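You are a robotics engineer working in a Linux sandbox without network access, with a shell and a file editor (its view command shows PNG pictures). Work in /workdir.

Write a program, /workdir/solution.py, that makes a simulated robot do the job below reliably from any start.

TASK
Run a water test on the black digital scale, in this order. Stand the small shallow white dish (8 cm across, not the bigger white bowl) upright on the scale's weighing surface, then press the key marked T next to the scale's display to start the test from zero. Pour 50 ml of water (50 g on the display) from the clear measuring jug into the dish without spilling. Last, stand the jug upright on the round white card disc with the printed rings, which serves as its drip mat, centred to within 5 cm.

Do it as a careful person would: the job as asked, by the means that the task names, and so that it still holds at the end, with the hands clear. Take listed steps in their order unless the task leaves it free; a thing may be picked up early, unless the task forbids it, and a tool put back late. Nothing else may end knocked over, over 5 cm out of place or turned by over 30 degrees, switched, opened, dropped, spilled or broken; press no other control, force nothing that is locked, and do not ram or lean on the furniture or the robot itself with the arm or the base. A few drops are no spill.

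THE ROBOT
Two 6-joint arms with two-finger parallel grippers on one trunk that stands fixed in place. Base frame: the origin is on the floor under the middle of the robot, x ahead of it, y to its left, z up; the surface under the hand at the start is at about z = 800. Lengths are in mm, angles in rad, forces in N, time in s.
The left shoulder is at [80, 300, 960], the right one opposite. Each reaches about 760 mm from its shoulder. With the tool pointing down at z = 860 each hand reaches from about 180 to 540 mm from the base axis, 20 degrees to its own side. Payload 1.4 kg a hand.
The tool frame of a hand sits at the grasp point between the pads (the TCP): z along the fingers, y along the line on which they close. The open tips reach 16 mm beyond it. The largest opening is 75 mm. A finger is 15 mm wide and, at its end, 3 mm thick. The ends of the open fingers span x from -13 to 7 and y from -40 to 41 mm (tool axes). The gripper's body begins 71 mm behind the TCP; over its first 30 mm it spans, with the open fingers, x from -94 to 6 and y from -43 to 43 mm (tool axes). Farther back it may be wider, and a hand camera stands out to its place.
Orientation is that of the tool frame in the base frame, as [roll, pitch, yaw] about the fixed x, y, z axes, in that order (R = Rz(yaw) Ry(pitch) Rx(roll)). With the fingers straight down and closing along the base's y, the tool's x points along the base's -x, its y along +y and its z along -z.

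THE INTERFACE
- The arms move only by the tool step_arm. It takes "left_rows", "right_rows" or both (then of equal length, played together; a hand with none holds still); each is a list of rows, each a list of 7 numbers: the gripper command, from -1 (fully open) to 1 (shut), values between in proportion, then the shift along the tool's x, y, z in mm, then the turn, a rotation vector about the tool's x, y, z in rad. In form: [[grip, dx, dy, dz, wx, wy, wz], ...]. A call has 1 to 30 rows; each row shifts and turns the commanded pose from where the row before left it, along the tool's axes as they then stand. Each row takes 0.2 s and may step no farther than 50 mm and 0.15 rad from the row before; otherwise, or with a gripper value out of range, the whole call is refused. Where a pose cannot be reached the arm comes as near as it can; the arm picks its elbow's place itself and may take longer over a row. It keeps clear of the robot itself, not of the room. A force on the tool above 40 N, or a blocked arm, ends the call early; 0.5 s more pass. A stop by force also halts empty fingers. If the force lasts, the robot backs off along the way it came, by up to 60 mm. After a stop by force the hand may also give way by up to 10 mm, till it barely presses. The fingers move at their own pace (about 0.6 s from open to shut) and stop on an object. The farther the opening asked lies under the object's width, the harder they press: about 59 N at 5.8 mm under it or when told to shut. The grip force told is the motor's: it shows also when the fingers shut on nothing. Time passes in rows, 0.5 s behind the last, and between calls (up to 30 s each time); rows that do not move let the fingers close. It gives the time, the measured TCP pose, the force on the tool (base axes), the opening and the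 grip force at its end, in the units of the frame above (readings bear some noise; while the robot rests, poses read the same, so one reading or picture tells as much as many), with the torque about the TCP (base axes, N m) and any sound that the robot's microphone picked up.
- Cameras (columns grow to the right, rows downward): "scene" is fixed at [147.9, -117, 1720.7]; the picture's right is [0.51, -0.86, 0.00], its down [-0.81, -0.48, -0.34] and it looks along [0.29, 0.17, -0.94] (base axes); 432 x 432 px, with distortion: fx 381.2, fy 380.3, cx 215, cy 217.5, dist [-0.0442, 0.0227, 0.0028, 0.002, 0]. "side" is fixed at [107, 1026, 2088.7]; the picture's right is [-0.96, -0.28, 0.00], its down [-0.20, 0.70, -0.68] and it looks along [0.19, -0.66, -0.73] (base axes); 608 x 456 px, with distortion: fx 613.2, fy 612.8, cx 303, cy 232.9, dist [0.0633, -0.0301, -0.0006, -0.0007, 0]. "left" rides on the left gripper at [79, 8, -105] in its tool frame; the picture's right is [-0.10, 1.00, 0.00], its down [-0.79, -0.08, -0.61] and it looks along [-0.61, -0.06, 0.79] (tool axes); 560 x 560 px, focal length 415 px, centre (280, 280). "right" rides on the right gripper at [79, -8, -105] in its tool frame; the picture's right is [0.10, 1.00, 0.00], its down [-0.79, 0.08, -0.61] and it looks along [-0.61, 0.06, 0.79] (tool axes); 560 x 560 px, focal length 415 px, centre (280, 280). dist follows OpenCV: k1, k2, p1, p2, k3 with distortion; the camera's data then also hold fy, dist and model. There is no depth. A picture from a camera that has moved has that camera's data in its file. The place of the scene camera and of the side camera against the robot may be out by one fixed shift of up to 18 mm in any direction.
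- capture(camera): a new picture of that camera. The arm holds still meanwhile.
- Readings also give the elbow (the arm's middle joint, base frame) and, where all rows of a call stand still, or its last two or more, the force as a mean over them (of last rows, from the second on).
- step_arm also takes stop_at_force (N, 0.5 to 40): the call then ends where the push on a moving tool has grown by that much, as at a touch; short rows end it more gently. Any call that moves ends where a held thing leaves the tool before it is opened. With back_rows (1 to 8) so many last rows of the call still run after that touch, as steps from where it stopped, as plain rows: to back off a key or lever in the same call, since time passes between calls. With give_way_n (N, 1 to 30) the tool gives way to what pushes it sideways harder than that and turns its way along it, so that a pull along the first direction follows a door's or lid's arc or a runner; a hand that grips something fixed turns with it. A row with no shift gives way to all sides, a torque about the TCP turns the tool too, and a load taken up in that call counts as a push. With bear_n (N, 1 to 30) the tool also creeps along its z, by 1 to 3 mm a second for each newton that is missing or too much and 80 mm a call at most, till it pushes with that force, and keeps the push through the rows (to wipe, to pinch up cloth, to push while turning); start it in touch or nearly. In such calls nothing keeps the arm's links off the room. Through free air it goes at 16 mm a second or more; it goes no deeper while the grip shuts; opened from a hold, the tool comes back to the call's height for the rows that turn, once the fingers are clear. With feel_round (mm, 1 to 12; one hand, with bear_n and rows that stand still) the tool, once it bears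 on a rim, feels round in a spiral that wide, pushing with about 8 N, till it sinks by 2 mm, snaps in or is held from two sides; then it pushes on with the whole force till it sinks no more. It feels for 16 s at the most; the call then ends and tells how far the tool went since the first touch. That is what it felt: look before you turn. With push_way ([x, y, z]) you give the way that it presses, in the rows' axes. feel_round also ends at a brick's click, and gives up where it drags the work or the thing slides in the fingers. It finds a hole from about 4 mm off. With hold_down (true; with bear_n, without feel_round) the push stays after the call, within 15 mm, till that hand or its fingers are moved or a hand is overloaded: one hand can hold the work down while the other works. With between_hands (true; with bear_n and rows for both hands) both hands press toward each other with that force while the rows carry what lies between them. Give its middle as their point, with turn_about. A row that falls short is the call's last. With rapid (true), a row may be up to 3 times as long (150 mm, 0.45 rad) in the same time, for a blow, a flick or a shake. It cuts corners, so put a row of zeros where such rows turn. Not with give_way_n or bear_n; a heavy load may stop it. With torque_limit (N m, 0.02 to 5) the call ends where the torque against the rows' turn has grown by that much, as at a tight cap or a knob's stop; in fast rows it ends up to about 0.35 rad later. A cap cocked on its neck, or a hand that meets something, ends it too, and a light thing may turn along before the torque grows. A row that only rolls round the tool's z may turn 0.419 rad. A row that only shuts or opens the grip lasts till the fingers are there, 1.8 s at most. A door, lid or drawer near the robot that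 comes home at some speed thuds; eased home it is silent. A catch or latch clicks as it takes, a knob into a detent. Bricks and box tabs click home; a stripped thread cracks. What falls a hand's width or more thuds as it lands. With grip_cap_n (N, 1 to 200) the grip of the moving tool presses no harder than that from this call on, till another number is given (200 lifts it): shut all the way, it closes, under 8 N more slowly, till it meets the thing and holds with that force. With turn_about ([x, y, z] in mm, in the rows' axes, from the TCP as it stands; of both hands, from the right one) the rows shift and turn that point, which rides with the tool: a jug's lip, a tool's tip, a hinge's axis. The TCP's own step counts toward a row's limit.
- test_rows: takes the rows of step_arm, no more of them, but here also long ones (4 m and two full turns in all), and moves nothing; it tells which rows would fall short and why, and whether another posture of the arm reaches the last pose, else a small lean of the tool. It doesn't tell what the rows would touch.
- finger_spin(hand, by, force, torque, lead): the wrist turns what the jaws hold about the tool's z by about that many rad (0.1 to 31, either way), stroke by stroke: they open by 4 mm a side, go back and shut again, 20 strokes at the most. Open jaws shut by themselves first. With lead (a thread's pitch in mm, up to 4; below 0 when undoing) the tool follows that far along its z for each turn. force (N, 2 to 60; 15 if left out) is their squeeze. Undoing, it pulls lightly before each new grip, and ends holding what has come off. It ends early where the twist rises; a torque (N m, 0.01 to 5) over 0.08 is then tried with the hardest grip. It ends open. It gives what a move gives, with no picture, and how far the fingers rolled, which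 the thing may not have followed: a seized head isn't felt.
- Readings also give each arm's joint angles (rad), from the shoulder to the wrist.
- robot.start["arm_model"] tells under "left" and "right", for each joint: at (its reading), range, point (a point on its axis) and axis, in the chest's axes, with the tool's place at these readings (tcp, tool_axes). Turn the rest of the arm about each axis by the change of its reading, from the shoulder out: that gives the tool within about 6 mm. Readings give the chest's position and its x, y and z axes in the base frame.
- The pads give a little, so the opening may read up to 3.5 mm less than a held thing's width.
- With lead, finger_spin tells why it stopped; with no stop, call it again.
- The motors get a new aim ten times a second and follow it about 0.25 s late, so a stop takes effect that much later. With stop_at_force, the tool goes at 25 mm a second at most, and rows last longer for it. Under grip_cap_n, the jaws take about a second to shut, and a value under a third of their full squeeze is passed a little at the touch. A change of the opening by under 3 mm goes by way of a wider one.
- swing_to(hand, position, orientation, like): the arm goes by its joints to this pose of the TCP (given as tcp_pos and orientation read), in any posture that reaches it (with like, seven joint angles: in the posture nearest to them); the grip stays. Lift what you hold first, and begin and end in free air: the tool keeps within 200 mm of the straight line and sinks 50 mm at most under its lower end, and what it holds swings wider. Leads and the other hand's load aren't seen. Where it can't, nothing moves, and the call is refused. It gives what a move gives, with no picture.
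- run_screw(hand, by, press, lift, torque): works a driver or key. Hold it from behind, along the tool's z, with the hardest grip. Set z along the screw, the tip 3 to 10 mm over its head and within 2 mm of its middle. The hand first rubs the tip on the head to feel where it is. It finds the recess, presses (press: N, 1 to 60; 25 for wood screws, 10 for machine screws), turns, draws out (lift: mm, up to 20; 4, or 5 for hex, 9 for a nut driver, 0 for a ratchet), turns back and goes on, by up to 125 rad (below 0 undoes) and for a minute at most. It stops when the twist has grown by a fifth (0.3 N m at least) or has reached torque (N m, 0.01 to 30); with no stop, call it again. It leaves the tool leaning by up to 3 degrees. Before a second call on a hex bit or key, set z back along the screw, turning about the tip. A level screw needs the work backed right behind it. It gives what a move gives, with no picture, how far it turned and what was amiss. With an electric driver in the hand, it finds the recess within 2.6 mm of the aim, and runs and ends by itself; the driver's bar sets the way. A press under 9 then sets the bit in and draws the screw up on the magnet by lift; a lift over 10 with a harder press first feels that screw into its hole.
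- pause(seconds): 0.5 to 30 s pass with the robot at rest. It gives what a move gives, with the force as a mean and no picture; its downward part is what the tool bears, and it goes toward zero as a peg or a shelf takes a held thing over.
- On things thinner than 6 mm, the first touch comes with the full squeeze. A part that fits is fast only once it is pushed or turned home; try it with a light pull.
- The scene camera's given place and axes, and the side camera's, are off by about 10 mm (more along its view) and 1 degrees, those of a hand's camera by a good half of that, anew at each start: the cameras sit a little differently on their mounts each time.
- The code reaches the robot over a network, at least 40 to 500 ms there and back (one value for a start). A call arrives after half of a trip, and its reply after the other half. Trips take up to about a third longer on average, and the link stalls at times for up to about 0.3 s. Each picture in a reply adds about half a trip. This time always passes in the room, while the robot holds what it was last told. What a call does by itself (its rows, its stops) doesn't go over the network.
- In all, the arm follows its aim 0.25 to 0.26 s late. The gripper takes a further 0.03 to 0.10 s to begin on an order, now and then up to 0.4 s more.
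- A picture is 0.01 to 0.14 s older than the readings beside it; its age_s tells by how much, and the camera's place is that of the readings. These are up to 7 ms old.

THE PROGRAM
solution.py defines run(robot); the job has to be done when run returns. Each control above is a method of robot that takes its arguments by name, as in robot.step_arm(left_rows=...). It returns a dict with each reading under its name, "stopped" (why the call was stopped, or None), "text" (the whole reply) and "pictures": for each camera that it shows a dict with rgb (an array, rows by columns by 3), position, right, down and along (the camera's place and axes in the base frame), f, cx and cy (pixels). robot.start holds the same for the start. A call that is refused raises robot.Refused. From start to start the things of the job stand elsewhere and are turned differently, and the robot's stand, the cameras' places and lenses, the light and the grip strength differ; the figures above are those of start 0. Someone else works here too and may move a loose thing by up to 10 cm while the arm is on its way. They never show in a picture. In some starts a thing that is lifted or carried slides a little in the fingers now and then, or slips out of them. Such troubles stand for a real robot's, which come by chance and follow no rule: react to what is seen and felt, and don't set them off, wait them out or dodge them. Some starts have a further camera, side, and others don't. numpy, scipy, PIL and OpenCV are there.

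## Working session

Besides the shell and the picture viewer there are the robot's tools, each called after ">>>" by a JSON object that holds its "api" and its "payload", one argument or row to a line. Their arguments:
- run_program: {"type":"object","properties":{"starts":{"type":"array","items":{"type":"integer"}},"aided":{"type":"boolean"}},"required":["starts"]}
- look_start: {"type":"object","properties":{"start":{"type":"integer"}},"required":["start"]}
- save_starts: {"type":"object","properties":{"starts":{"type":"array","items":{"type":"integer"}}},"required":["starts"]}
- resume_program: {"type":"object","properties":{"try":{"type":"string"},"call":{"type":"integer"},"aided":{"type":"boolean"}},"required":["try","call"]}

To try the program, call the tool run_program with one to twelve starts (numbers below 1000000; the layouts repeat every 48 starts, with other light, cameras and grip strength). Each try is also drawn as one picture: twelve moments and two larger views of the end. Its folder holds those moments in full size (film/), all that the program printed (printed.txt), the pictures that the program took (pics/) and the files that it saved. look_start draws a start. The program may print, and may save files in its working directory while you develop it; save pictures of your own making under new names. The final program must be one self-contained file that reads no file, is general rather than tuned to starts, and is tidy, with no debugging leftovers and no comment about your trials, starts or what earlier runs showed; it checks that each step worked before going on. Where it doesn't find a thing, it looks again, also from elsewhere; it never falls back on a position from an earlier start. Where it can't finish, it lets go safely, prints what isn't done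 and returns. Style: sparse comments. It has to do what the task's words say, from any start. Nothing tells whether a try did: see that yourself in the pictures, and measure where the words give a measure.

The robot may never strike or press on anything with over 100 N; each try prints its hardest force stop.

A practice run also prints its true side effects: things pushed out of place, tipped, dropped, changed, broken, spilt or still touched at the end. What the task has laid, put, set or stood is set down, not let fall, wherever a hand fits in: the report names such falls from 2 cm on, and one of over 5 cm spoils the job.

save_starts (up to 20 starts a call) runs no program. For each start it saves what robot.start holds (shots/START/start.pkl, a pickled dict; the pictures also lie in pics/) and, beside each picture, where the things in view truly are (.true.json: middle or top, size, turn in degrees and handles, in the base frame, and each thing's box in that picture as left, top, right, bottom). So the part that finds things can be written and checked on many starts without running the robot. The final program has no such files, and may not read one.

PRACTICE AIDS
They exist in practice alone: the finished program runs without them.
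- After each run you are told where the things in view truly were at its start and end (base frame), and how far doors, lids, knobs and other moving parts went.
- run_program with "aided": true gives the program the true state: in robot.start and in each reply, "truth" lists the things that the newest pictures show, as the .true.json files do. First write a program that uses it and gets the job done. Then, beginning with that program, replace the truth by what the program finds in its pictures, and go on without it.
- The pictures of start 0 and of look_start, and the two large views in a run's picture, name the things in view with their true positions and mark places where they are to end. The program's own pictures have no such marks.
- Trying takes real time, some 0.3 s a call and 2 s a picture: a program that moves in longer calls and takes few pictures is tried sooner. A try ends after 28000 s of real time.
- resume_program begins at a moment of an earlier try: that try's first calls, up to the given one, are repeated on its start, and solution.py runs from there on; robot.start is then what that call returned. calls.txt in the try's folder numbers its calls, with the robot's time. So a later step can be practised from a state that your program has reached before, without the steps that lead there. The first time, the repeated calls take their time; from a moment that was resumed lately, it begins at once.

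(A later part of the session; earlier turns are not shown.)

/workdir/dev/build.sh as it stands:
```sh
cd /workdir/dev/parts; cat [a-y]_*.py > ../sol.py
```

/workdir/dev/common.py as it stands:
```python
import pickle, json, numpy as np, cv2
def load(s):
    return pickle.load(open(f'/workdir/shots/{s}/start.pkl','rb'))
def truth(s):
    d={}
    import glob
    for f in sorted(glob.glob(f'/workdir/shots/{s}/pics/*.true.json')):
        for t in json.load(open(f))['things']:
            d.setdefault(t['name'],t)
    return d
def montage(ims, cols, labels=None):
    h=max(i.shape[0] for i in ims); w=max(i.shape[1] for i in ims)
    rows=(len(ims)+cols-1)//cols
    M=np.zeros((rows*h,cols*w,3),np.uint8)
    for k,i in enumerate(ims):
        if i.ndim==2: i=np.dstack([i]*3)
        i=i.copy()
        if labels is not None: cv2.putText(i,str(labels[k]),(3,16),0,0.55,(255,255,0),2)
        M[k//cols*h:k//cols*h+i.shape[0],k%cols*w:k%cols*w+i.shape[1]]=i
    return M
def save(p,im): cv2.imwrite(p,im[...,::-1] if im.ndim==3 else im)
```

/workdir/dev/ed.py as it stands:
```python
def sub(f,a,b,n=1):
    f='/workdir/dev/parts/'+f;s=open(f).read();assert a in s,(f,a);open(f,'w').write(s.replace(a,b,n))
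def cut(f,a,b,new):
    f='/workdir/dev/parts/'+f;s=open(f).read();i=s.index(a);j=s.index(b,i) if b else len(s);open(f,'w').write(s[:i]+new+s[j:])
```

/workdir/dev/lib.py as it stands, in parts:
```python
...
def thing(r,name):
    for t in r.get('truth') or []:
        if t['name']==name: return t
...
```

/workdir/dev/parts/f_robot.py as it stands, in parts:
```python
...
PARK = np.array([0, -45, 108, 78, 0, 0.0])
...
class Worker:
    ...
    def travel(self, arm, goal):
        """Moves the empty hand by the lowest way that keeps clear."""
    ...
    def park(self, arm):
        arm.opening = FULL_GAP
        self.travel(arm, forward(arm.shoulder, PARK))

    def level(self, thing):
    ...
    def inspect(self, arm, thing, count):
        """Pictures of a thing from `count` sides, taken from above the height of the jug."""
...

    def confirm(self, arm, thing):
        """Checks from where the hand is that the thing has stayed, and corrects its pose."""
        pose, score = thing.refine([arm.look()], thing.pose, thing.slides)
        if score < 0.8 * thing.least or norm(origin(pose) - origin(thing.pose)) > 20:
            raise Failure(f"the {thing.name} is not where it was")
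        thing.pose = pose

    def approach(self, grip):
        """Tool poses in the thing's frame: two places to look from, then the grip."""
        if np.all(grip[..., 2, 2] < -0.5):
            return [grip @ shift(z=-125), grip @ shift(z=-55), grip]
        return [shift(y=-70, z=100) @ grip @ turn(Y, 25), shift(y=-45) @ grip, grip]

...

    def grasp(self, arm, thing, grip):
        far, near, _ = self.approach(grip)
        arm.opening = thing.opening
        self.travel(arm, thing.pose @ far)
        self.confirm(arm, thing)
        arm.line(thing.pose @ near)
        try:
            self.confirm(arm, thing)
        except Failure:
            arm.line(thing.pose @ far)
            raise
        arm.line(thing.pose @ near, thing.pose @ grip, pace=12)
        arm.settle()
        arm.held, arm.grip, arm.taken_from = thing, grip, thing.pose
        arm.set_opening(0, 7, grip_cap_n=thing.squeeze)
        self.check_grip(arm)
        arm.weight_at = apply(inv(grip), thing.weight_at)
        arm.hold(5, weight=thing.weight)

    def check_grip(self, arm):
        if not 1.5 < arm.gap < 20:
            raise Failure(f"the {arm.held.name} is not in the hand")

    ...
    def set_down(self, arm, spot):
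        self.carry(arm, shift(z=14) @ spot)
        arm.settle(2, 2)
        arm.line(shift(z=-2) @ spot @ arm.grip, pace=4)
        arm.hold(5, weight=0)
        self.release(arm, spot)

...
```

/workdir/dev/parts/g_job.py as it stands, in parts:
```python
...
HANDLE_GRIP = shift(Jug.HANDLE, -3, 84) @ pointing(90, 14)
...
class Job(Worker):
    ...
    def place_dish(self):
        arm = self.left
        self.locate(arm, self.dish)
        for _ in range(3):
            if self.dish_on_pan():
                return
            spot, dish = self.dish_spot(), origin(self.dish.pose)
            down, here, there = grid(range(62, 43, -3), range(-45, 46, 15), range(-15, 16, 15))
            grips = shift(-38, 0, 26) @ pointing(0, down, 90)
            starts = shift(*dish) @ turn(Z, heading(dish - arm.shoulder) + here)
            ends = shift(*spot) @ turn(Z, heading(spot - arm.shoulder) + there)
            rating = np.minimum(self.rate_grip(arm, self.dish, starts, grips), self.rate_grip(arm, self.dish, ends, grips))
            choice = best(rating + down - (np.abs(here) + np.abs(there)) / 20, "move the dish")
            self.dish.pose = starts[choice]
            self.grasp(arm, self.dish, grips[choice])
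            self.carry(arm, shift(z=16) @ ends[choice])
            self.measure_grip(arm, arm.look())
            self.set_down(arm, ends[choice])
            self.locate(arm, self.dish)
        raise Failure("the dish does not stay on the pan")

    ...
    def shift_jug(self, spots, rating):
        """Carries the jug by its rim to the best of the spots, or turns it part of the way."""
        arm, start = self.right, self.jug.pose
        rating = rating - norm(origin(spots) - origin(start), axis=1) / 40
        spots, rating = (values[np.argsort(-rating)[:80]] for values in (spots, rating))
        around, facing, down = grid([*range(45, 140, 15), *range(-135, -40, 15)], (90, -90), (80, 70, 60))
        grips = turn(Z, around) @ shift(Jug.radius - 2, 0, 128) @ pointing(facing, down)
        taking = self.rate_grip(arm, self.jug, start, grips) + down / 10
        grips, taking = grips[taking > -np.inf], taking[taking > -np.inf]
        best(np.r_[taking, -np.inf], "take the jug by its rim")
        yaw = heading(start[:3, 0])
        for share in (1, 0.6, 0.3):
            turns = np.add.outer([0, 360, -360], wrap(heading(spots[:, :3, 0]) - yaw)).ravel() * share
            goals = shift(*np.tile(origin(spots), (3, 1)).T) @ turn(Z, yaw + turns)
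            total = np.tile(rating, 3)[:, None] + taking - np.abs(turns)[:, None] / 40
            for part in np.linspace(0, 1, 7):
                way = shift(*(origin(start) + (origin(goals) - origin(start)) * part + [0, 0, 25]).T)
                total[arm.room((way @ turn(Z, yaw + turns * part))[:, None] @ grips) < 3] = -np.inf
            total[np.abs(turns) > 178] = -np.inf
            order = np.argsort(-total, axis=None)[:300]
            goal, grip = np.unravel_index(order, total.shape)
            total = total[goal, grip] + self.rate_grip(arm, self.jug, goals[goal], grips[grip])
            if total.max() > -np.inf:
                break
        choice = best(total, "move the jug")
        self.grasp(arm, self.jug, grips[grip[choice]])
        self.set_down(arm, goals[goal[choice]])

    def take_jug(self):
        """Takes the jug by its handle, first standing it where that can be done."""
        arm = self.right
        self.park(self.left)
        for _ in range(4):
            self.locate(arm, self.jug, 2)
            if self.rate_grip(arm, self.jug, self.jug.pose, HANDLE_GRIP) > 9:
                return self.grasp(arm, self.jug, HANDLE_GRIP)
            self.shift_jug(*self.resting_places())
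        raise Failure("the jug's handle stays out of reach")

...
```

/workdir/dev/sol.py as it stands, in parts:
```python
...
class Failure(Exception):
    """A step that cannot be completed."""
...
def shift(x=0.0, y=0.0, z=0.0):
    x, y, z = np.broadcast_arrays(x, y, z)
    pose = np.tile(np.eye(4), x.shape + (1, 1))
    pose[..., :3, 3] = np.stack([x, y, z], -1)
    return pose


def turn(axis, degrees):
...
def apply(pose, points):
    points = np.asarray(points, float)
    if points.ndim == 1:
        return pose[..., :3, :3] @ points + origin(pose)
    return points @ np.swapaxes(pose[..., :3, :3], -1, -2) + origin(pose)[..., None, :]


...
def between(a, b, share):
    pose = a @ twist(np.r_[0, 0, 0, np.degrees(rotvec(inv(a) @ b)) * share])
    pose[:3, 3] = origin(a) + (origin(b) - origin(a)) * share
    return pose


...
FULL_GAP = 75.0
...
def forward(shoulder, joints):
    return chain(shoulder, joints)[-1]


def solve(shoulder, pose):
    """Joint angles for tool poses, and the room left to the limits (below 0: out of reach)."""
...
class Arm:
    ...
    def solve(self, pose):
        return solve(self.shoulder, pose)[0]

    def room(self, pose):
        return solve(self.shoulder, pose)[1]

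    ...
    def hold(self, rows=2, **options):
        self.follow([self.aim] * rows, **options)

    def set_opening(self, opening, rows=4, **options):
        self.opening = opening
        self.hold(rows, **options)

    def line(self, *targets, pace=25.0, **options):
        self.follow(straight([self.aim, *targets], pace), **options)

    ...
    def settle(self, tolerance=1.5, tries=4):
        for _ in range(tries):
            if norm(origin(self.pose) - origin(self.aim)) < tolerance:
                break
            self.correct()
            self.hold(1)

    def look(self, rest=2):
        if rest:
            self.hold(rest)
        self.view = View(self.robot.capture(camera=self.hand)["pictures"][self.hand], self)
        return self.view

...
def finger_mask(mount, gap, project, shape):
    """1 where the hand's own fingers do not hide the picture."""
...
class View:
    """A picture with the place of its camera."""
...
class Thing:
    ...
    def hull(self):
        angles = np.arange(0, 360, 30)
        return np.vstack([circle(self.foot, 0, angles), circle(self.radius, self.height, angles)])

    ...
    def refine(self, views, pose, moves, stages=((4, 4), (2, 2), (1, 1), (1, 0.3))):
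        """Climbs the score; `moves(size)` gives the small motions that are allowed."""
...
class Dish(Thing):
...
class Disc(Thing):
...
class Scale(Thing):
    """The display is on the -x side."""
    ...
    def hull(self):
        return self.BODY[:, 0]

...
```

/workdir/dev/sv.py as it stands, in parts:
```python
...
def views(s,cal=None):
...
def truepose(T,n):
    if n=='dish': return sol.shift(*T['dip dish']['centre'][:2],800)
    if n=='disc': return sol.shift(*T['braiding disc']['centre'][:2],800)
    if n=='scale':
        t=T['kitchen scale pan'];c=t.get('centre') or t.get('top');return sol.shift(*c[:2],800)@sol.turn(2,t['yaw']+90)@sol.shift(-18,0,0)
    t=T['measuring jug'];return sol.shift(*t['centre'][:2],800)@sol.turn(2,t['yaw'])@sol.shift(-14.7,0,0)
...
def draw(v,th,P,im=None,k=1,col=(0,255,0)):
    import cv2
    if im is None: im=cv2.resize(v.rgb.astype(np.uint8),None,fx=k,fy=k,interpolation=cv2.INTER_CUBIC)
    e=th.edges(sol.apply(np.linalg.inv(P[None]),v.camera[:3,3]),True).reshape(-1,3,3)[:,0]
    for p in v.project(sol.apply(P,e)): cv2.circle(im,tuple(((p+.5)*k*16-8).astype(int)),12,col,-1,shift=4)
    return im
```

>>> {"api": "run_program", "payload": {
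  "starts": [0,3],
  "aided": true
}}

```text
start 0: the program ran to its end; ended at 323 s after 195 calls; force stops 0; side effects: none; picture: runs/016_start0/film.png
truly, at the start (base frame, mm): dip dish middle [378.0, 207.0, 815.0], turned 29.0 degrees; kitchen scale pan top [658.0, 40.0, 818.0], turned -90.0 degrees; kitchen scale tare button middle [554.0, -15.0, 819.0], slid to -0.0 (shut 0.0, open 2.0); measuring jug middle [438.0, -217.0, 872.0], turned -68.0 degrees; braiding disc middle [618.0, -185.0, 801.0], turned 141.0 degrees; spray bottle middle [405.0, 525.0, 935.0], turned -180.0 degrees; gift box lid middle [645.0, 255.0, 824.0], turned -86.0 degrees; gift box middle [645.0, 255.0, 815.0], turned -86.0 degrees; sponge middle [515.0, 525.0, 816.0]; spray bottle trigger middle [442.0, 525.0, 1025.0], turned to -0.0 degrees (shut 0.0, open 20.0); silver bangle middle [645.0, 430.0, 804.0], turned -90.0 degrees; steel bench block middle [645.0, -570.0, 810.0], turned -85.0 degrees; eye pin middle [793.0, -204.0, 801.0], turned -87.0 degrees; bead bowl middle [795.0, -410.0, 826.0], turned -90.0 degrees; resin pendant middle [713.0, 373.0, 803.0], turned -30.0 degrees; eye pin bag middle [818.0, -208.0, 801.0], turned -90.0 degrees
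truly, at the end (base frame, mm): dip dish middle [656.0, 38.0, 833.0], turned 14.0 degrees; kitchen scale pan top [658.0, 40.0, 818.0], turned -90.0 degrees; kitchen scale tare button middle [554.0, -15.0, 819.0], slid to -0.0 (shut 0.0, open 2.0); measuring jug middle [438.0, -217.0, 872.0], turned -68.0 degrees; braiding disc middle [618.0, -185.0, 801.0], turned 141.0 degrees; spray bottle trigger middle [442.0, 525.0, 1025.0], turned to -0.0 degrees (shut 0.0, open 20.0); spray bottle middle [405.0, 525.0, 935.0], turned -180.0 degrees
truly, parts that move: kitchen scale tare button slides from 0 (shut) to 2 (open) mm: -0 at the start, -0 to 1.5 on the way, -0 at the end; spray bottle trigger turns from 0 (shut) to 20 (open) degrees: -0 at the start, -0 to -0 on the way, -0 at the end; eye pin bag zip turns from 0 (shut) to 80 (open) degrees: -0 at the start, -0 to -0 on the way, -0 at the end; tweezer leg turns from 0 (shut) to 8 (open) degrees: -0 at the start, -0 to -0 on the way, -0 at the end
pouring 50 g: the jug is not where it was
pouring 50 g: the jug is not where it was
pouring 50 g: the jug is not where it was
pouring 50 g: the jug is not where it was
pouring 50 g: the jug is not where it was
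pouring 50 g: the jug is not where it was
pouring 50 g: the jug is not where it was
pouring 50 g: the jug is not where it was
not done: pouring 50 g, standing the jug on its mat

start 3: the program ran to its end; ended at 339 s after 200 calls; force stops 0; side effects: none; picture: runs/016_start3/film.png
truly, at the start (base frame, mm): dip dish middle [462.0, 248.0, 815.0], turned -167.0 degrees; kitchen scale pan top [608.0, 40.0, 818.0], turned -90.0 degrees; kitchen scale tare button middle [504.0, -15.0, 819.0], slid to -0.0 (shut 0.0, open 2.0); measuring jug middle [356.0, -132.0, 872.0], turned -98.0 degrees; braiding disc middle [496.0, -250.0, 801.0], turned -31.0 degrees; gift box lid middle [595.0, 255.0, 824.0], turned -86.0 degrees; gift box middle [595.0, 255.0, 815.0], turned -86.0 degrees; spray bottle middle [355.0, 525.0, 935.0], turned -180.0 degrees; sponge middle [465.0, 525.0, 816.0]; spray bottle trigger middle [392.0, 525.0, 1025.0], turned to -0.0 degrees (shut 0.0, open 20.0); resin pendant middle [663.0, 373.0, 803.0], turned -30.0 degrees; copper wire reel middle [690.0, 285.0, 810.0], turned -90.0 degrees; silver ring middle [665.0, 430.0, 803.0], turned -90.0 degrees; kitchen scale middle [590.0, 40.0, 809.0], turned -90.0 degrees; steel bench block middle [595.0, -570.0, 810.0], turned -85.0 degrees; bead bowl middle [745.0, -410.0, 826.0], turned -90.0 degrees
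truly, at the end (base frame, mm): dip dish middle [608.0, 40.0, 833.0], turned 163.0 degrees; kitchen scale pan top [608.0, 40.0, 818.0], turned -90.0 degrees; kitchen scale tare button middle [504.0, -15.0, 819.0], slid to -0.0 (shut 0.0, open 2.0); measuring jug middle [412.0, -110.0, 872.0], turned -45.0 degrees; braiding disc middle [496.0, -250.0, 801.0], turned -31.0 degrees; spray bottle trigger middle [392.0, 525.0, 1025.0], turned to -0.0 degrees (shut 0.0, open 20.0); spray bottle middle [355.0, 525.0, 935.0], turned -180.0 degrees; sponge middle [465.0, 525.0, 816.0]
truly, parts that move: kitchen scale tare button slides from 0 (shut) to 2 (open) mm: -0 at the start, -0 to 1.2 on the way, -0 at the end; spray bottle trigger turns from 0 (shut) to 20 (open) degrees: -0 at the start, -0 to -0 on the way, -0 at the end; eye pin bag zip turns from 0 (shut) to 80 (open) degrees: -0 at the start, -0 to -0 on the way, -0 at the end; tweezer leg turns from 0 (shut) to 8 (open) degrees: -0 at the start, -0 to -0 on the way, -0 at the end; dark bracelet last link turns from 0 (shut) to 100 (open) degrees: -0 at the start, -0 to -0 on the way, -0 at the end; earring hook turns from 0 (shut) to 80 (open) degrees: 0 at the start, 0 to 0 on the way, 0 at the end; head pin bag zip turns from 0 (shut) to 80 (open) degrees: -0 at the start, -0 to -0 on the way, -0 at the end; amber bracelet second link turns from 0 (shut) to 100 (open) degrees: -0 at the start, -0 to -0 on the way, -0 at the end
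standing the dish on the scale: the dish is not where it was
pouring 50 g: the jug is not where it was
pouring 50 g: the jug is not where it was
pouring 50 g: the jug is not where it was
pouring 50 g: the jug is not where it was
pouring 50 g: the jug is not where it was
pouring 50 g: the jug is not where it was
pouring 50 g: the jug is not where it was
not done: pouring 50 g, standing the jug on its mat
```

```bash
cd /workdir/runs; head -85 016_start0/log.txt | cut -c1-190; echo; head -90 016_start3/log.txt | tail -72 | cut -c1-170; ls 016_start0/pics | grep png | head -50 | tr '\n' ' '
```

```text
   0.0 #0  prepare
  15.0 #4    survey
  72.9 #48      cal 0.76 [-0.3 -0.2 -0.5  0.2 -1.4 -3.4 -5.5 -1.9 -0.6  0.1  0.4 -0.6 -0.4 -0.6 -1.6 -0.2 -0.  -0.2 -0.7 -1.9 -1.7 -6.5  2.9  4.3  0.2 -0.   0.1  0.4  0.6 -2.8]
  72.9 #49      search scale 0.84 err [-5.3 -4.7 -1.8]
  72.9 #49      search scale 0.79 err [-3.7 -1.  -0.8]
  72.9 #49      search dish 0.79 err [-5.7  2.   0. ] tilt 0/0
  72.9 #49      search dish 0.77 err [-3.  -0.3  0. ] tilt 0/0
  72.9 #49      search disc 0.83 err [-6. -4.  0.] tilt 0/0
  72.9 #49      search disc 0.77 err [-3.6  0.7  0. ] tilt 0/0
  72.9 #49      search jug 0.50 err [-5.9 -4.5  0.5] tilt 0/0 yaw -0
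  72.9 #49      search jug 0.56 err [-1.   0.3  0.5] tilt 0/0 yaw 0
  72.9 #49  place_dish
  72.9 #49    locate left dish
  97.5 #52      search dish 0.81 err [-2.  -0.6  0. ] tilt 0/0
  97.5 #52    grasp left dish 
 102.8 #55        refine dish 0.81 err [-2.8 -1.1  0. ] tilt 0/0
 105.6 #58        refine dish 0.79 err [ 0.9 -2.9  0. ] tilt 0/0
 111.5 #63      settled off [0.2 0.2 0. ] [-0.2 -0.2  0.1] gap 30.1
 114.8 #64      opening 0 off [-1.3  1.7 -2.4] [0.1 0.  0.4] gap 9.9 held err [ 0.6  3.  -4.4] tilt 0/5 [797.0, 836.0]
 116.5 #65    grasped off [-1.6  2.2 -2.6] [0.2 0.  0.5] gap 9.9 held err [ 0.3  3.7 -4.7] tilt 0/5 [797.0, 836.0]
 124.3 #67    carried off [ 0.6 -0.3  2.6] [ 0.  -0.4  0.3] gap 9.9 held err [-2.   7.6 -7.2] tilt 0/6 [838.0, 879.0]
 125.4 #69      fit dish 0.64 err [-3.3  2.1 -0.2] tilt 4/6
 125.4 #69    measured off [ 0.6 -0.3  2.7] [-0.  -0.5  0.3] gap 9.9 held err [-3.3  2.1 -0.2] tilt 4/6 [838.0, 879.0]
 125.4 #69    set_down left 
 127.2 #70      carried off [ 0.2 -0.7  2.7] [-0.3 -0.3  0.3] gap 9.9 held err [-3.4  2.1 -0. ] tilt 0/2 [833.0, 866.0]
 128.1 #71      settled off [-0.3 -0.5  1.1] [ 0.1 -0.1 -0.1] gap 9.9 held err [-3.1  2.2  0.1] tilt 0/1 [832.0, 864.0]
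 133.4 #74        opening 30.0 off [ 0.4 -0.6  0.3] [-0.2 -0.3 -0.2] gap 29.8
 133.4 #75        MOVED dip dish [658.0, 36.0, 833.0] 13.0 -> [656.0, 38.0, 833.0] 14.0 0
 136.0 #75      released ['err [-1.7  0.8  0. ] tilt 0/0']
 136.0 #75    locate left dish
 138.8 #78      search dish 0.77 err [-2.7  0.5  0. ] tilt 0/0
 138.8 #78  tare
 138.8 #78    watch
 142.2 #81      search scale 0.90 err [-3.4 -0.8 -0.1]
 149.9 #87    settled off [ 0.   0.6 -1.7] [ 0.3  0.  -0.2] gap 0.0
 153.4 #91    TEXT heard: click
 155.1 #92    watch
 158.2 #95      search scale 0.90 err [-3.6  0.9  0.6]
 158.2 #96    g 0
 158.2 #97    g 0
 158.2 #97  pour
 158.2 #97    take_jug
 164.4 #98      locate right jug 
 172.7 #104        search jug 0.57 err [-1.1  0.3  0.5] tilt 0/0 yaw -0
 172.7 #104      grasp right jug 
 179.2 #107          refine jug 0.33 err [-6.3 -1.   0.5] tilt 0/0 yaw -1
 182.2 #110          refine jug 0.18 err [10.   4.1  0.5] tilt 0/0 yaw 9
 182.2 #110          FAIL the jug is not where it was
 184.3 #111  pour
 184.3 #111    take_jug
 185.2 #112      locate right jug 
 194.9 #118        search jug 0.56 err [-1.1  0.3  0.5] tilt 0/0 yaw 0
 194.9 #118      grasp right jug 
 201.1 #121          refine jug 0.29 err [-9.1 -3.3  0.5] tilt 0/0 yaw 3
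 201.1 #121          FAIL the jug is not where it was
 201.1 #121  pour
 201.1 #121    take_jug
 202.3 #122      locate right jug 
 212.1 #128        search jug 0.58 err [-0.9  0.4  0.5] tilt 0/0 yaw -0
 212.1 #128      grasp right jug 
 218.6 #131          refine jug 0.35 err [-6.9 -2.   0.5] tilt 0/0 yaw -2
 221.8 #134          refine jug 0.20 err [8.5 3.3 0.5] tilt 0/0 yaw 8
 221.8 #134          FAIL the jug is not where it was
 224.0 #135  pour
 224.0 #135    take_jug
 225.0 #136      locate right jug 
 234.7 #142        search jug 0.56 err [-1.1  0.3  0.5] tilt 0/0 yaw 0
 234.7 #142      grasp right jug 
 240.7 #145          refine jug 0.27 err [-10.9  -4.7   0.5] tilt 0/0 yaw -2
 240.7 #145          FAIL the jug is not where it was
 240.7 #145  pour
 240.7 #145    take_jug
 241.9 #146      locate right jug 
 251.5 #152        search jug 0.58 err [-1.3 -0.2  0.5] tilt 0/0 yaw -0
 251.5 #152      grasp right jug 
 258.2 #155          refine jug 0.33 err [-6.7 -1.3  0.5] tilt 0/0 yaw -1
 261.3 #158          refine jug 0.19 err [9.2 3.8 0.5] tilt 0/0 yaw 8
 261.3 #158          FAIL the jug is not where it was
 263.3 #159  pour
 263.3 #159    take_jug
 264.2 #160      locate right jug 
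 273.9 #166        search jug 0.56 err [-1.2  0.4  0.5] tilt 0/0 yaw 0
 273.9 #166      grasp right jug 
 279.9 #169          refine jug 0.28 err [-10.5  -4.3   0.5] tilt 0/0 yaw 2
 279.9 #169          FAIL the jug is not where it was

 106.2 #57          MOVED dip dish [463.0, 251.0, 815.0] -167.0 -> [489.0, 315.0, 815.0] -164.0 0
 107.3 #58        refine dish 0.14 err [-27.4 -73.9   0. ] tilt 0/0
 107.3 #58        FAIL the dish is not where it was
 109.0 #59  place_dish
 109.0 #59    locate left dish
 112.4 #62      search dish 0.77 err [-1.9 -0.4  0. ] tilt 0/0
 115.3 #65      search dish 0.78 err [-1.9 -0.8  0. ] tilt 0/0
 115.3 #65    grasp left dish 
 119.1 #68        refine dish 0.80 err [-2.2 -0.1  0. ] tilt 0/0
 121.9 #71        refine dish 0.77 err [ 1.8 -0.2  0. ] tilt 0/0
 125.2 #73      settled off [0.1 0.5 0.4] [-0.2 -0.2 -0.1] gap 30.1
 128.7 #74      opening 0 off [2.1 0.8 1.3] [ 0.  -0.2  0. ] gap 3.6 held err [-3.   1.6 -3.5] tilt 0/14 [794.0, 846.0]
 130.4 #75    grasped off [ 4.6 -0.2  2.1] [ 0.  -0.5 -0. ] gap 3.6 held err [-3.5  0.5 -3.6] tilt 1/14 [795.0, 848.0]
 137.2 #76    carried off [-0.6 -0.9  0.3] [ 0.  -0.   0.3] gap 3.6 held err [-4.9  3.9 -4.7] tilt 0/14 [827.0, 880.0]
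 138.3 #78      fit dish 0.66 err [-3.7  1.4  2.2] tilt 11/14
 138.3 #78    measured off [-0.6 -1.   0.4] [ 0.  -0.   0.3] gap 3.6 held err [-3.7  1.4  2.2] tilt 11/14 [828.0, 880.0]
 138.3 #78    set_down left 
 140.9 #79      carried off [-1.3  0.1  1.1] [-0.  -0.1  0.1] gap 3.6 held err [-3.6  1.8  2.2] tilt 0/3 [827.0, 864.0]
 140.9 #79      settled off [-1.3  0.1  1.1] [-0.  -0.1  0.1] gap 3.6 held err [-3.6  1.8  2.2] tilt 0/3 [827.0, 864.0]
 144.3 #82          MOVED dip dish [610.0, 37.0, 835.0] 161.0 -> [609.0, 40.0, 833.0] 163.0 0
 146.3 #82        opening 30.0 off [ 1.9 -1.8  4.6] [-0.4 -0.9 -0.1] gap 29.6
 148.8 #83      released ['err [-3.4 -0.4  0. ] tilt 0/0']
 148.8 #83    locate left dish
 151.4 #86      search dish 0.77 err [-3.7 -2.   0. ] tilt 0/0
 151.4 #86  tare
 151.4 #86    watch
 154.7 #89      search scale 0.84 err [-2.7 -1.2 -0.1]
 162.9 #95    settled off [0.5 0.6 0.3] [-0.  -0.1  0.1] gap 0.0
 165.7 #98    TEXT heard: click
 167.4 #99    watch
 170.6 #102      search scale 0.90 err [-3.4 -1.  -0.1]
 170.6 #103    g 0
 170.6 #104    g 0
 170.6 #104  pour
 170.6 #104    take_jug
 176.7 #105      locate right jug 
 185.8 #111        search jug 0.52 err [-0.7 -1.9  0.5] tilt 0/0 yaw -1
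 185.8 #111      shift_jug  
 185.8 #111        grasp right jug 
 191.1 #114            refine jug 0.49 err [ 0.8 -1.   0.5] tilt 0/0 yaw -1
 193.9 #117            refine jug 0.35 err [1.1 0.7 0.5] tilt 0/0 yaw -1
 198.9 #121          settled off [1.  0.1 0.9] [-0.  -0.2 -0.2] gap 36.0
 201.5 #122          opening 0 off [ 1.1 -0.3  2.1] [ 0.1 -0.5 -0.2] gap 3.9 held err [-0.6 -0.6  1.8] tilt 0/0 yaw -4 [800.0, 946.0]
 203.2 #123        grasped off [ 0.7 -1.2  0.2] [-0.1 -0.3 -0.4] gap 3.9 held err [-2.3 -1.8 -0. ] tilt 0/0 yaw -4 [800.0, 946.0]
 203.2 #123        set_down right 
 208.9 #124          carried off [-0.1 -0.8  3.8] [ 0.4 -0.6 -0.2] gap 3.9 held err [-0.9 -0.7  0.9] tilt 1/1 yaw -3 [817.0, 963.0]
 209.8 #125          settled off [-0.2 -0.9 -0.2] [ 0.  -0.1  0.1] gap 3.9 held err [-0.4 -0.8  0.5] tilt 0/1 yaw -3 [812.0, 960.0]
 215.2 #128            opening 36.0 off [1.  0.2 3.2] [ 0.4 -0.5  0. ] gap 35.8
 217.8 #129          released ['err [-2.4 -1.1  0.5] tilt 0/0 yaw -4']
 217.8 #129      locate right jug 
 225.8 #135        search jug 0.58 err [-0.5 -0.5  0.5] tilt 0/0 yaw -1
 225.8 #135      grasp right jug 
 231.8 #138          refine jug 0.20 err [-3.5 -3.8  0.5] tilt 0/0 yaw -2
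 231.8 #138          FAIL the jug is not where it was
 231.8 #138  pour
 231.8 #138    take_jug
 233.1 #139      locate right jug 
 241.7 #145        search jug 0.57 err [-1.2 -1.2  0.5] tilt 0/0 yaw -1
 241.7 #145      grasp right jug 
 248.9 #148          refine jug 0.15 err [-1.8 -2.2  0.5] tilt 0/0 yaw 3
 248.9 #148          FAIL the jug is not where it was
 248.9 #148  pour
 248.9 #148    take_jug
 250.3 #149      locate right jug 
 259.0 #155        search jug 0.56 err [-1.  -0.9  0.5] tilt 0/0 yaw -1
 259.0 #155      grasp right jug 
 266.4 #158          refine jug 0.15 err [-2.8 -2.8  0.5] tilt 0/0 yaw 4
 266.4 #158          FAIL the jug is not where it was
 266.4 #158  pour
 266.4 #158    take_jug
 267.7 #159      locate right jug 
 276.5 #165        search jug 0.56 err [-1.  -0.9  0.5] tilt 0/0 yaw -1
000_left.png 000_right.png 000_scene.png 000_side.png 009_left.png 013_left.png 016_left.png 020_left.png 023_left.png 027_left.png 030_left.png 035_right.png 039_right.png 042_right.png 046_right.png 049_right.png 053_right.png 056_right.png 059_scene.png 063_left.png 067_left.png 070_left.png 084_left.png 095_left.png 098_left.png 114_left.png 115_left.png 116_left.png 121_right.png 124_right.png 128_right.png 131_right.png 137_right.png 140_right.png 144_right.png 148_right.png 152_right.png 155_right.png 158_right.png 164_right.png 167_right.png 171_right.png 175_right.png 178_right.png 182_right.png 185_right.png 190_right.png 194_right.png 197_right.png 201_right.png 
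```

```bash
cd /workdir/dev; cat > rv.py <<'E'
"views of a logged run"
import pickle,glob,cv2,numpy as np,sol,sv,sys
from common import save,montage
class A: pass
def load(run):
    V=pickle.load(open(f'/workdir/runs/{run}/views.pkl','rb'))
    fs=[f for f in sorted(glob.glob(f'/workdir/runs/{run}/pics/*.png'),key=lambda f:int(f.split('/')[-1].split('_')[0])) if ('left' in f or 'right' in f) and '/000_' not in f]
    assert len(fs)==len(V),(len(fs),len(V))
    for d,f in zip(V,fs): d['file']=f
    return {d['n']:d for d in V}
def view(d):
    C=d['camera'];p=dict(rgb=cv2.imread(d['file'])[...,::-1],f=415.2,cx=280.,cy=280.,position=C[:3,3],right=C[:3,0],down=C[:3,1],along=C[:3,2])
    v=sol.View(p);v.free=sol.finger_mask(np.linalg.inv(d['tool'])@C,d['gap'],v.lens,v.free.shape);return v
TH={'dish':sol.Dish(),'disc':sol.Disc(),'scale':sol.Scale(),'jug':sol.Jug()}
def true(d,n):
    if n in('dish','jug'):
        t=d['T']['dip dish' if n=='dish' else 'measuring jug']
        if n=='dish': return sol.shift(*t['centre'][:2],t['centre'][2]-15)
        return sol.shift(*t['centre'])@sol.turn(2,t['yaw'])@sol.turn(1,-t['tilt'])@sol.shift(-14.7,0,-72.5)
    return sv.truepose(d['T'],n)
if __name__=='__main__':
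    # rv.py cols size thing run:n,n,n ...
    ims=[];L=[]
    for a in sys.argv[4:]:
        run,ns=a.split(':');V=load(run)
        for n in ns.split(','):
            d=V[int(n)];v=view(d);im=v.rgb.astype(np.uint8).copy()
            if sys.argv[3] in TH: im=sv.draw(v,TH[sys.argv[3]],true(d,sys.argv[3]))
            k=int(sys.argv[2]);ims.append(cv2.resize(im,(k,k),interpolation=cv2.INTER_AREA));L.append(run[9:]+':'+n)
    save('m.png',montage(ims,int(sys.argv[1]),L))
E
python3 rv.py 3 440 jug 016_start0:107,110 016_start3:138,114,117,135
```

```text
(no output)
```

View /workdir/dev/m.png

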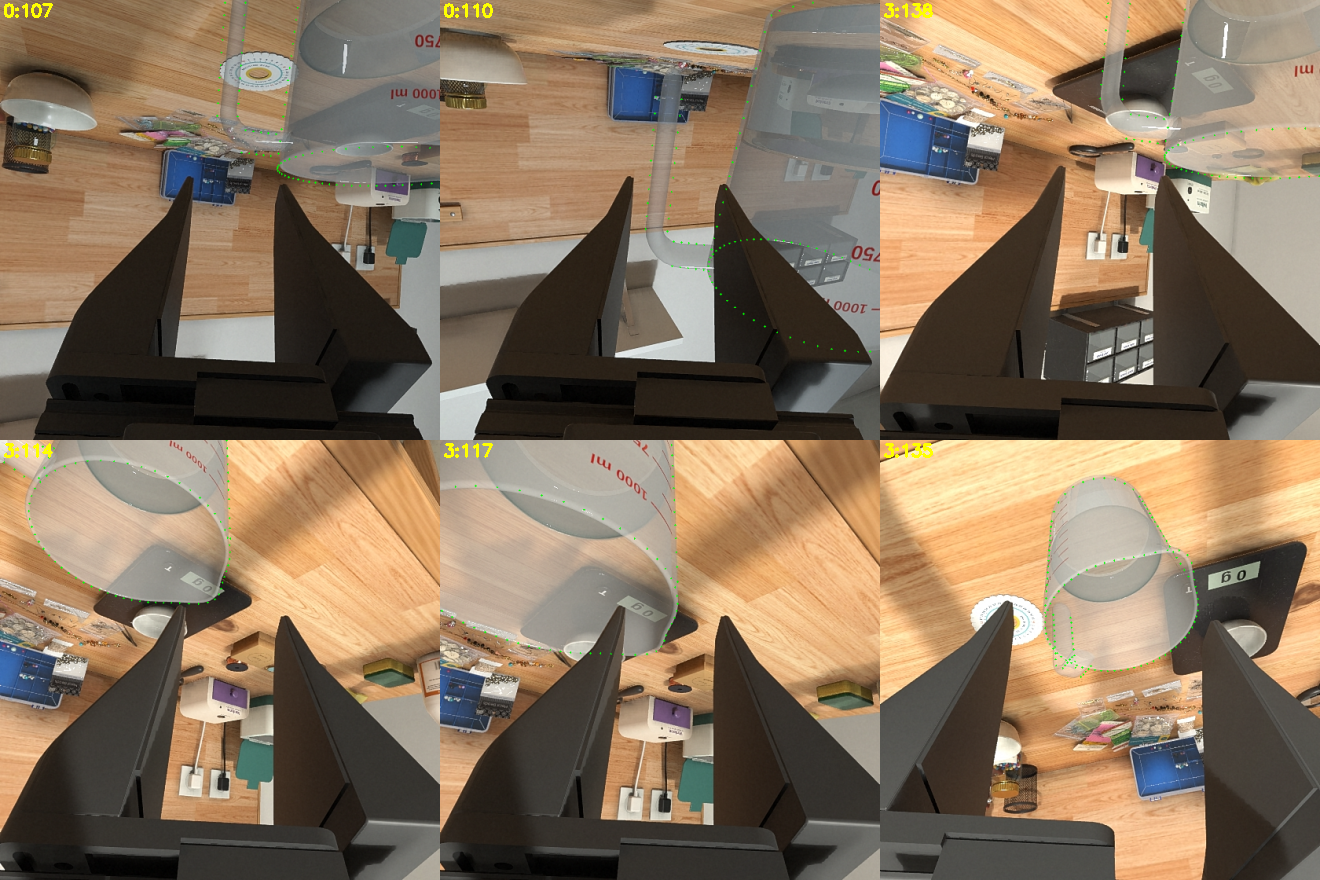

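```bash
cd /workdir/dev; python3 - <<'E'
from ed import *
cut('f_robot.py','    def confirm(self','    def approach(self','''    def confirm(self, arm, thing):
        """Checks from where the hand is that a thing has stayed; returns its pose as seen."""
        pose, score = thing.refine([arm.look(rest=0)], thing.pose, thing.slides)
        if score < 0.85 * thing.least or norm(apply(pose, thing.hull()) - apply(thing.pose, thing.hull()), axis=1).max() > 16:
            raise Failure(f"the {thing.name} is not where it was")
        return pose

''')
cut('f_robot.py','    def grasp(self','    def check_grip','''    def grasp(self, arm, thing, grip, watcher):
        """Closes in by stages, and backs out if the watcher's camera misses the thing at any of them."""
        far, near, _ = self.approach(grip)
        arm.opening = thing.opening
        self.travel(arm, thing.pose @ far)
        if watcher is not arm:
            arm.planned = [thing.pose @ near, thing.pose @ grip]
            self.inspect(watcher, thing, 1)
            arm.planned = []
        way_back = []
        try:
            for stage in (far, between(far, near, 0.5), near, between(near, grip, 0.5), grip):
                if way_back:
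                    arm.line(thing.pose @ stage, pace=12)
                way_back.insert(0, arm.aim)
                if watcher is not arm:
                    self.confirm(watcher, thing)
                elif len(way_back) < 5:
                    arm.hold(1)
                    thing.pose = self.confirm(arm, thing)
        except Failure:
            arm.line(*way_back, pace=15)
            raise
        arm.settle()
        arm.held, arm.grip, arm.taken_from = thing, grip, thing.pose
        arm.set_opening(0, 7, grip_cap_n=thing.squeeze)
        self.check_grip(arm)
        if watcher is not arm:
            self.park(watcher)
        arm.weight_at = apply(inv(grip), thing.weight_at)
        arm.hold(5, weight=thing.weight)

''')
sub('g_job.py','self.dish, grips[choice])','self.dish, grips[choice], arm)')
sub('g_job.py','grips[grip[choice]])','grips[grip[choice]], self.left)')
sub('g_job.py','self.jug, HANDLE_GRIP)\n','self.jug, HANDLE_GRIP, self.left)\n')
sub('g_job.py','''            self.set_down(arm, ends[choice])
''','''            leaning = ends[choice] @ shift(-Dish.foot) @ turn(Y, -np.arange(0, 21, 2)) @ shift(Dish.foot)
            self.set_down(arm, leaning[np.argmax(np.minimum(arm.room(shift(z=14) @ leaning @ arm.grip), 2))])
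''')
sub('g_job.py','''        self.park(self.left)
        for _ in range(4):
''','''        for _ in range(4):
            self.park(self.left)
''')
sub('f_robot.py','''        arm.opening = FULL_GAP
        self.travel(arm, forward(arm.shoulder, PARK))''','''        arm.opening = FULL_GAP
        if np.abs(arm.solve(arm.aim) - PARK).max() > 3:
            self.travel(arm, forward(arm.shoulder, PARK))''')
E
sh build.sh; python3 mock.py 2 5 6 27 33 39 | cut -c1-200
```

```text
2 done sh 2 t 350 cpu 3 dish [0. 0.] off 0 room:4pre aim:4pre table:3gra arms:183pou clutter:-4pre things:8set jug:13car
5 done sh 0 t 250 cpu 2 dish [0. 0.] off 0 room:4pre aim:5pre table:3gra arms:165tra clutter:87car things:8set jug:12car
6 done sh 1 t 292 cpu 2 dish [0. 0.] off 0 room:4pre aim:4pre table:3gra arms:182tra clutter:90gra things:8set jug:13car
27 done sh 1 t 286 cpu 2 dish [0. 0.] off 0 room:4pre aim:4tra table:3gra arms:182tra clutter:101car things:8set jug:13car
33 done sh 0 t 240 cpu 2 dish [0. 0.] off 0 room:3gra aim:3gra table:3gra arms:168tra clutter:37pre things:8set jug:12car
39 done sh 1 t 306 cpu 2 dish [-27. -27.] off 10 room:0pou aim:-4dos table:2gra arms:171tra clutter:25pre things:8set jug:25pou
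```

>>> {"api": "run_program", "payload": {
  "starts": [0,3],
  "aided": true
}}

```text
start 0: the program ran to its end; ended at 639 s after 519 calls; force stops 0; side effects: spilled 255 ml or g; something was spilt; picture: runs/017_start0/film.png
truly, at the start (base frame, mm): dip dish middle [378.0, 207.0, 815.0], turned 29.0 degrees; kitchen scale pan top [658.0, 40.0, 818.0], turned -90.0 degrees; kitchen scale tare button middle [554.0, -15.0, 819.0], slid to -0.0 (shut 0.0, open 2.0); measuring jug middle [438.0, -217.0, 872.0], turned -68.0 degrees; braiding disc middle [618.0, -185.0, 801.0], turned 141.0 degrees; spray bottle middle [405.0, 525.0, 935.0], turned -180.0 degrees; gift box lid middle [645.0, 255.0, 824.0], turned -86.0 degrees; gift box middle [645.0, 255.0, 815.0], turned -86.0 degrees; sponge middle [515.0, 525.0, 816.0]; spray bottle trigger middle [442.0, 525.0, 1025.0], turned to -0.0 degrees (shut 0.0, open 20.0); silver bangle middle [645.0, 430.0, 804.0], turned -90.0 degrees; steel bench block middle [645.0, -570.0, 810.0], turned -85.0 degrees; eye pin middle [793.0, -204.0, 801.0], turned -87.0 degrees; bead bowl middle [795.0, -410.0, 826.0], turned -90.0 degrees; resin pendant middle [713.0, 373.0, 803.0], turned -30.0 degrees; eye pin bag middle [818.0, -208.0, 801.0], turned -90.0 degrees
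truly, at the end (base frame, mm): dip dish middle [661.0, 33.0, 833.0], turned 15.0 degrees; kitchen scale pan top [658.0, 40.0, 818.0], turned -90.0 degrees; kitchen scale tare button middle [554.0, -15.0, 819.0], slid to -0.0 (shut 0.0, open 2.0); measuring jug middle [406.0, -416.0, 872.0], turned -94.0 degrees; braiding disc middle [618.0, -185.0, 801.0], turned 141.0 degrees; spray bottle trigger middle [442.0, 525.0, 1025.0], turned to -0.0 degrees (shut 0.0, open 20.0); spray bottle middle [405.0, 525.0, 935.0], turned -180.0 degrees
truly, parts that move: kitchen scale tare button slides from 0 (shut) to 2 (open) mm: -0 at the start, -0 to -0 on the way, -0 at the end; spray bottle trigger turns from 0 (shut) to 20 (open) degrees: -0 at the start, -0 to -0 on the way, -0 at the end; eye pin bag zip turns from 0 (shut) to 80 (open) degrees: -0 at the start, -0 to -0 on the way, -0 at the end; tweezer leg turns from 0 (shut) to 8 (open) degrees: -0 at the start, -0 to -0 on the way, -0 at the end; dark bracelet last link turns from 0 (shut) to 100 (open) degrees: -0 at the start, -0 to -0 on the way, -0 at the end; green bag zip turns from 0 (shut) to 80 (open) degrees: -0 at the start, -0 to -0 on the way, -0 at the end
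standing the dish on the scale: the dish is not where it was
pouring 50 g: the jug gives no more water
pouring 50 g: the jug is not where it was
pouring 50 g: the jug is not where it was
pouring 50 g: the jug is not where it was
pouring 50 g: the jug is not where it was
pouring 50 g: the jug is not where it was
pouring 50 g: the jug is not where it was
not done: pouring 50 g, standing the jug on its mat

start 3: the program ran to its end; ended at 823 s after 625 calls; force stops 0; side effects: none; picture: runs/017_start3/film.png
truly, at the start (base frame, mm): dip dish middle [462.0, 248.0, 815.0], turned -167.0 degrees; kitchen scale pan top [608.0, 40.0, 818.0], turned -90.0 degrees; kitchen scale tare button middle [504.0, -15.0, 819.0], slid to -0.0 (shut 0.0, open 2.0); measuring jug middle [356.0, -132.0, 872.0], turned -98.0 degrees; braiding disc middle [496.0, -250.0, 801.0], turned -31.0 degrees; gift box lid middle [595.0, 255.0, 824.0], turned -86.0 degrees; gift box middle [595.0, 255.0, 815.0], turned -86.0 degrees; spray bottle middle [355.0, 525.0, 935.0], turned -180.0 degrees; sponge middle [465.0, 525.0, 816.0]; spray bottle trigger middle [392.0, 525.0, 1025.0], turned to -0.0 degrees (shut 0.0, open 20.0); resin pendant middle [663.0, 373.0, 803.0], turned -30.0 degrees; copper wire reel middle [690.0, 285.0, 810.0], turned -90.0 degrees; silver ring middle [665.0, 430.0, 803.0], turned -90.0 degrees; kitchen scale middle [590.0, 40.0, 809.0], turned -90.0 degrees; steel bench block middle [595.0, -570.0, 810.0], turned -85.0 degrees; bead bowl middle [745.0, -410.0, 826.0], turned -90.0 degrees
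truly, at the end (base frame, mm): dip dish middle [607.0, 33.0, 833.0], turned 137.0 degrees; kitchen scale pan top [608.0, 40.0, 818.0], turned -90.0 degrees; kitchen scale tare button middle [504.0, -15.0, 819.0], slid to -0.0 (shut 0.0, open 2.0); measuring jug middle [401.0, -430.0, 872.0], turned -98.0 degrees; braiding disc middle [496.0, -250.0, 801.0], turned -31.0 degrees; spray bottle trigger middle [392.0, 525.0, 1025.0], turned to -0.0 degrees (shut 0.0, open 20.0); spray bottle middle [355.0, 525.0, 935.0], turned -180.0 degrees; sponge middle [465.0, 525.0, 816.0]
truly, parts that move: kitchen scale tare button slides from 0 (shut) to 2 (open) mm: -0 at the start, -0 to 1.7 on the way, -0 at the end; spray bottle trigger turns from 0 (shut) to 20 (open) degrees: -0 at the start, -0 to -0 on the way, -0 at the end; eye pin bag zip turns from 0 (shut) to 80 (open) degrees: -0 at the start, -0 to -0 on the way, -0 at the end; tweezer leg turns from 0 (shut) to 8 (open) degrees: -0 at the start, -0 to -0 on the way, -0 at the end; dark bracelet last link turns from 0 (shut) to 100 (open) degrees: -0 at the start, -0 to -0 on the way, -0 at the end; earring hook turns from 0 (shut) to 80 (open) degrees: 0 at the start, 0 to 0 on the way, 0 at the end; head pin bag zip turns from 0 (shut) to 80 (open) degrees: -0 at the start, -0 to -0 on the way, -0 at the end; amber bracelet second link turns from 0 (shut) to 100 (open) degrees: -0 at the start, -0 to -0 on the way, -0 at the end
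standing the dish on the scale: the dish is not where it was
pouring 50 g: the display cannot be read
pouring 50 g: the display cannot be read
pouring 50 g: the jug is not where it was
pouring 50 g: the jug is not where it was
pouring 50 g: the display cannot be read
pouring 50 g: the jug is not where it was
pouring 50 g: the jug is not where it was
not done: pouring 50 g, standing the jug on its mat
```

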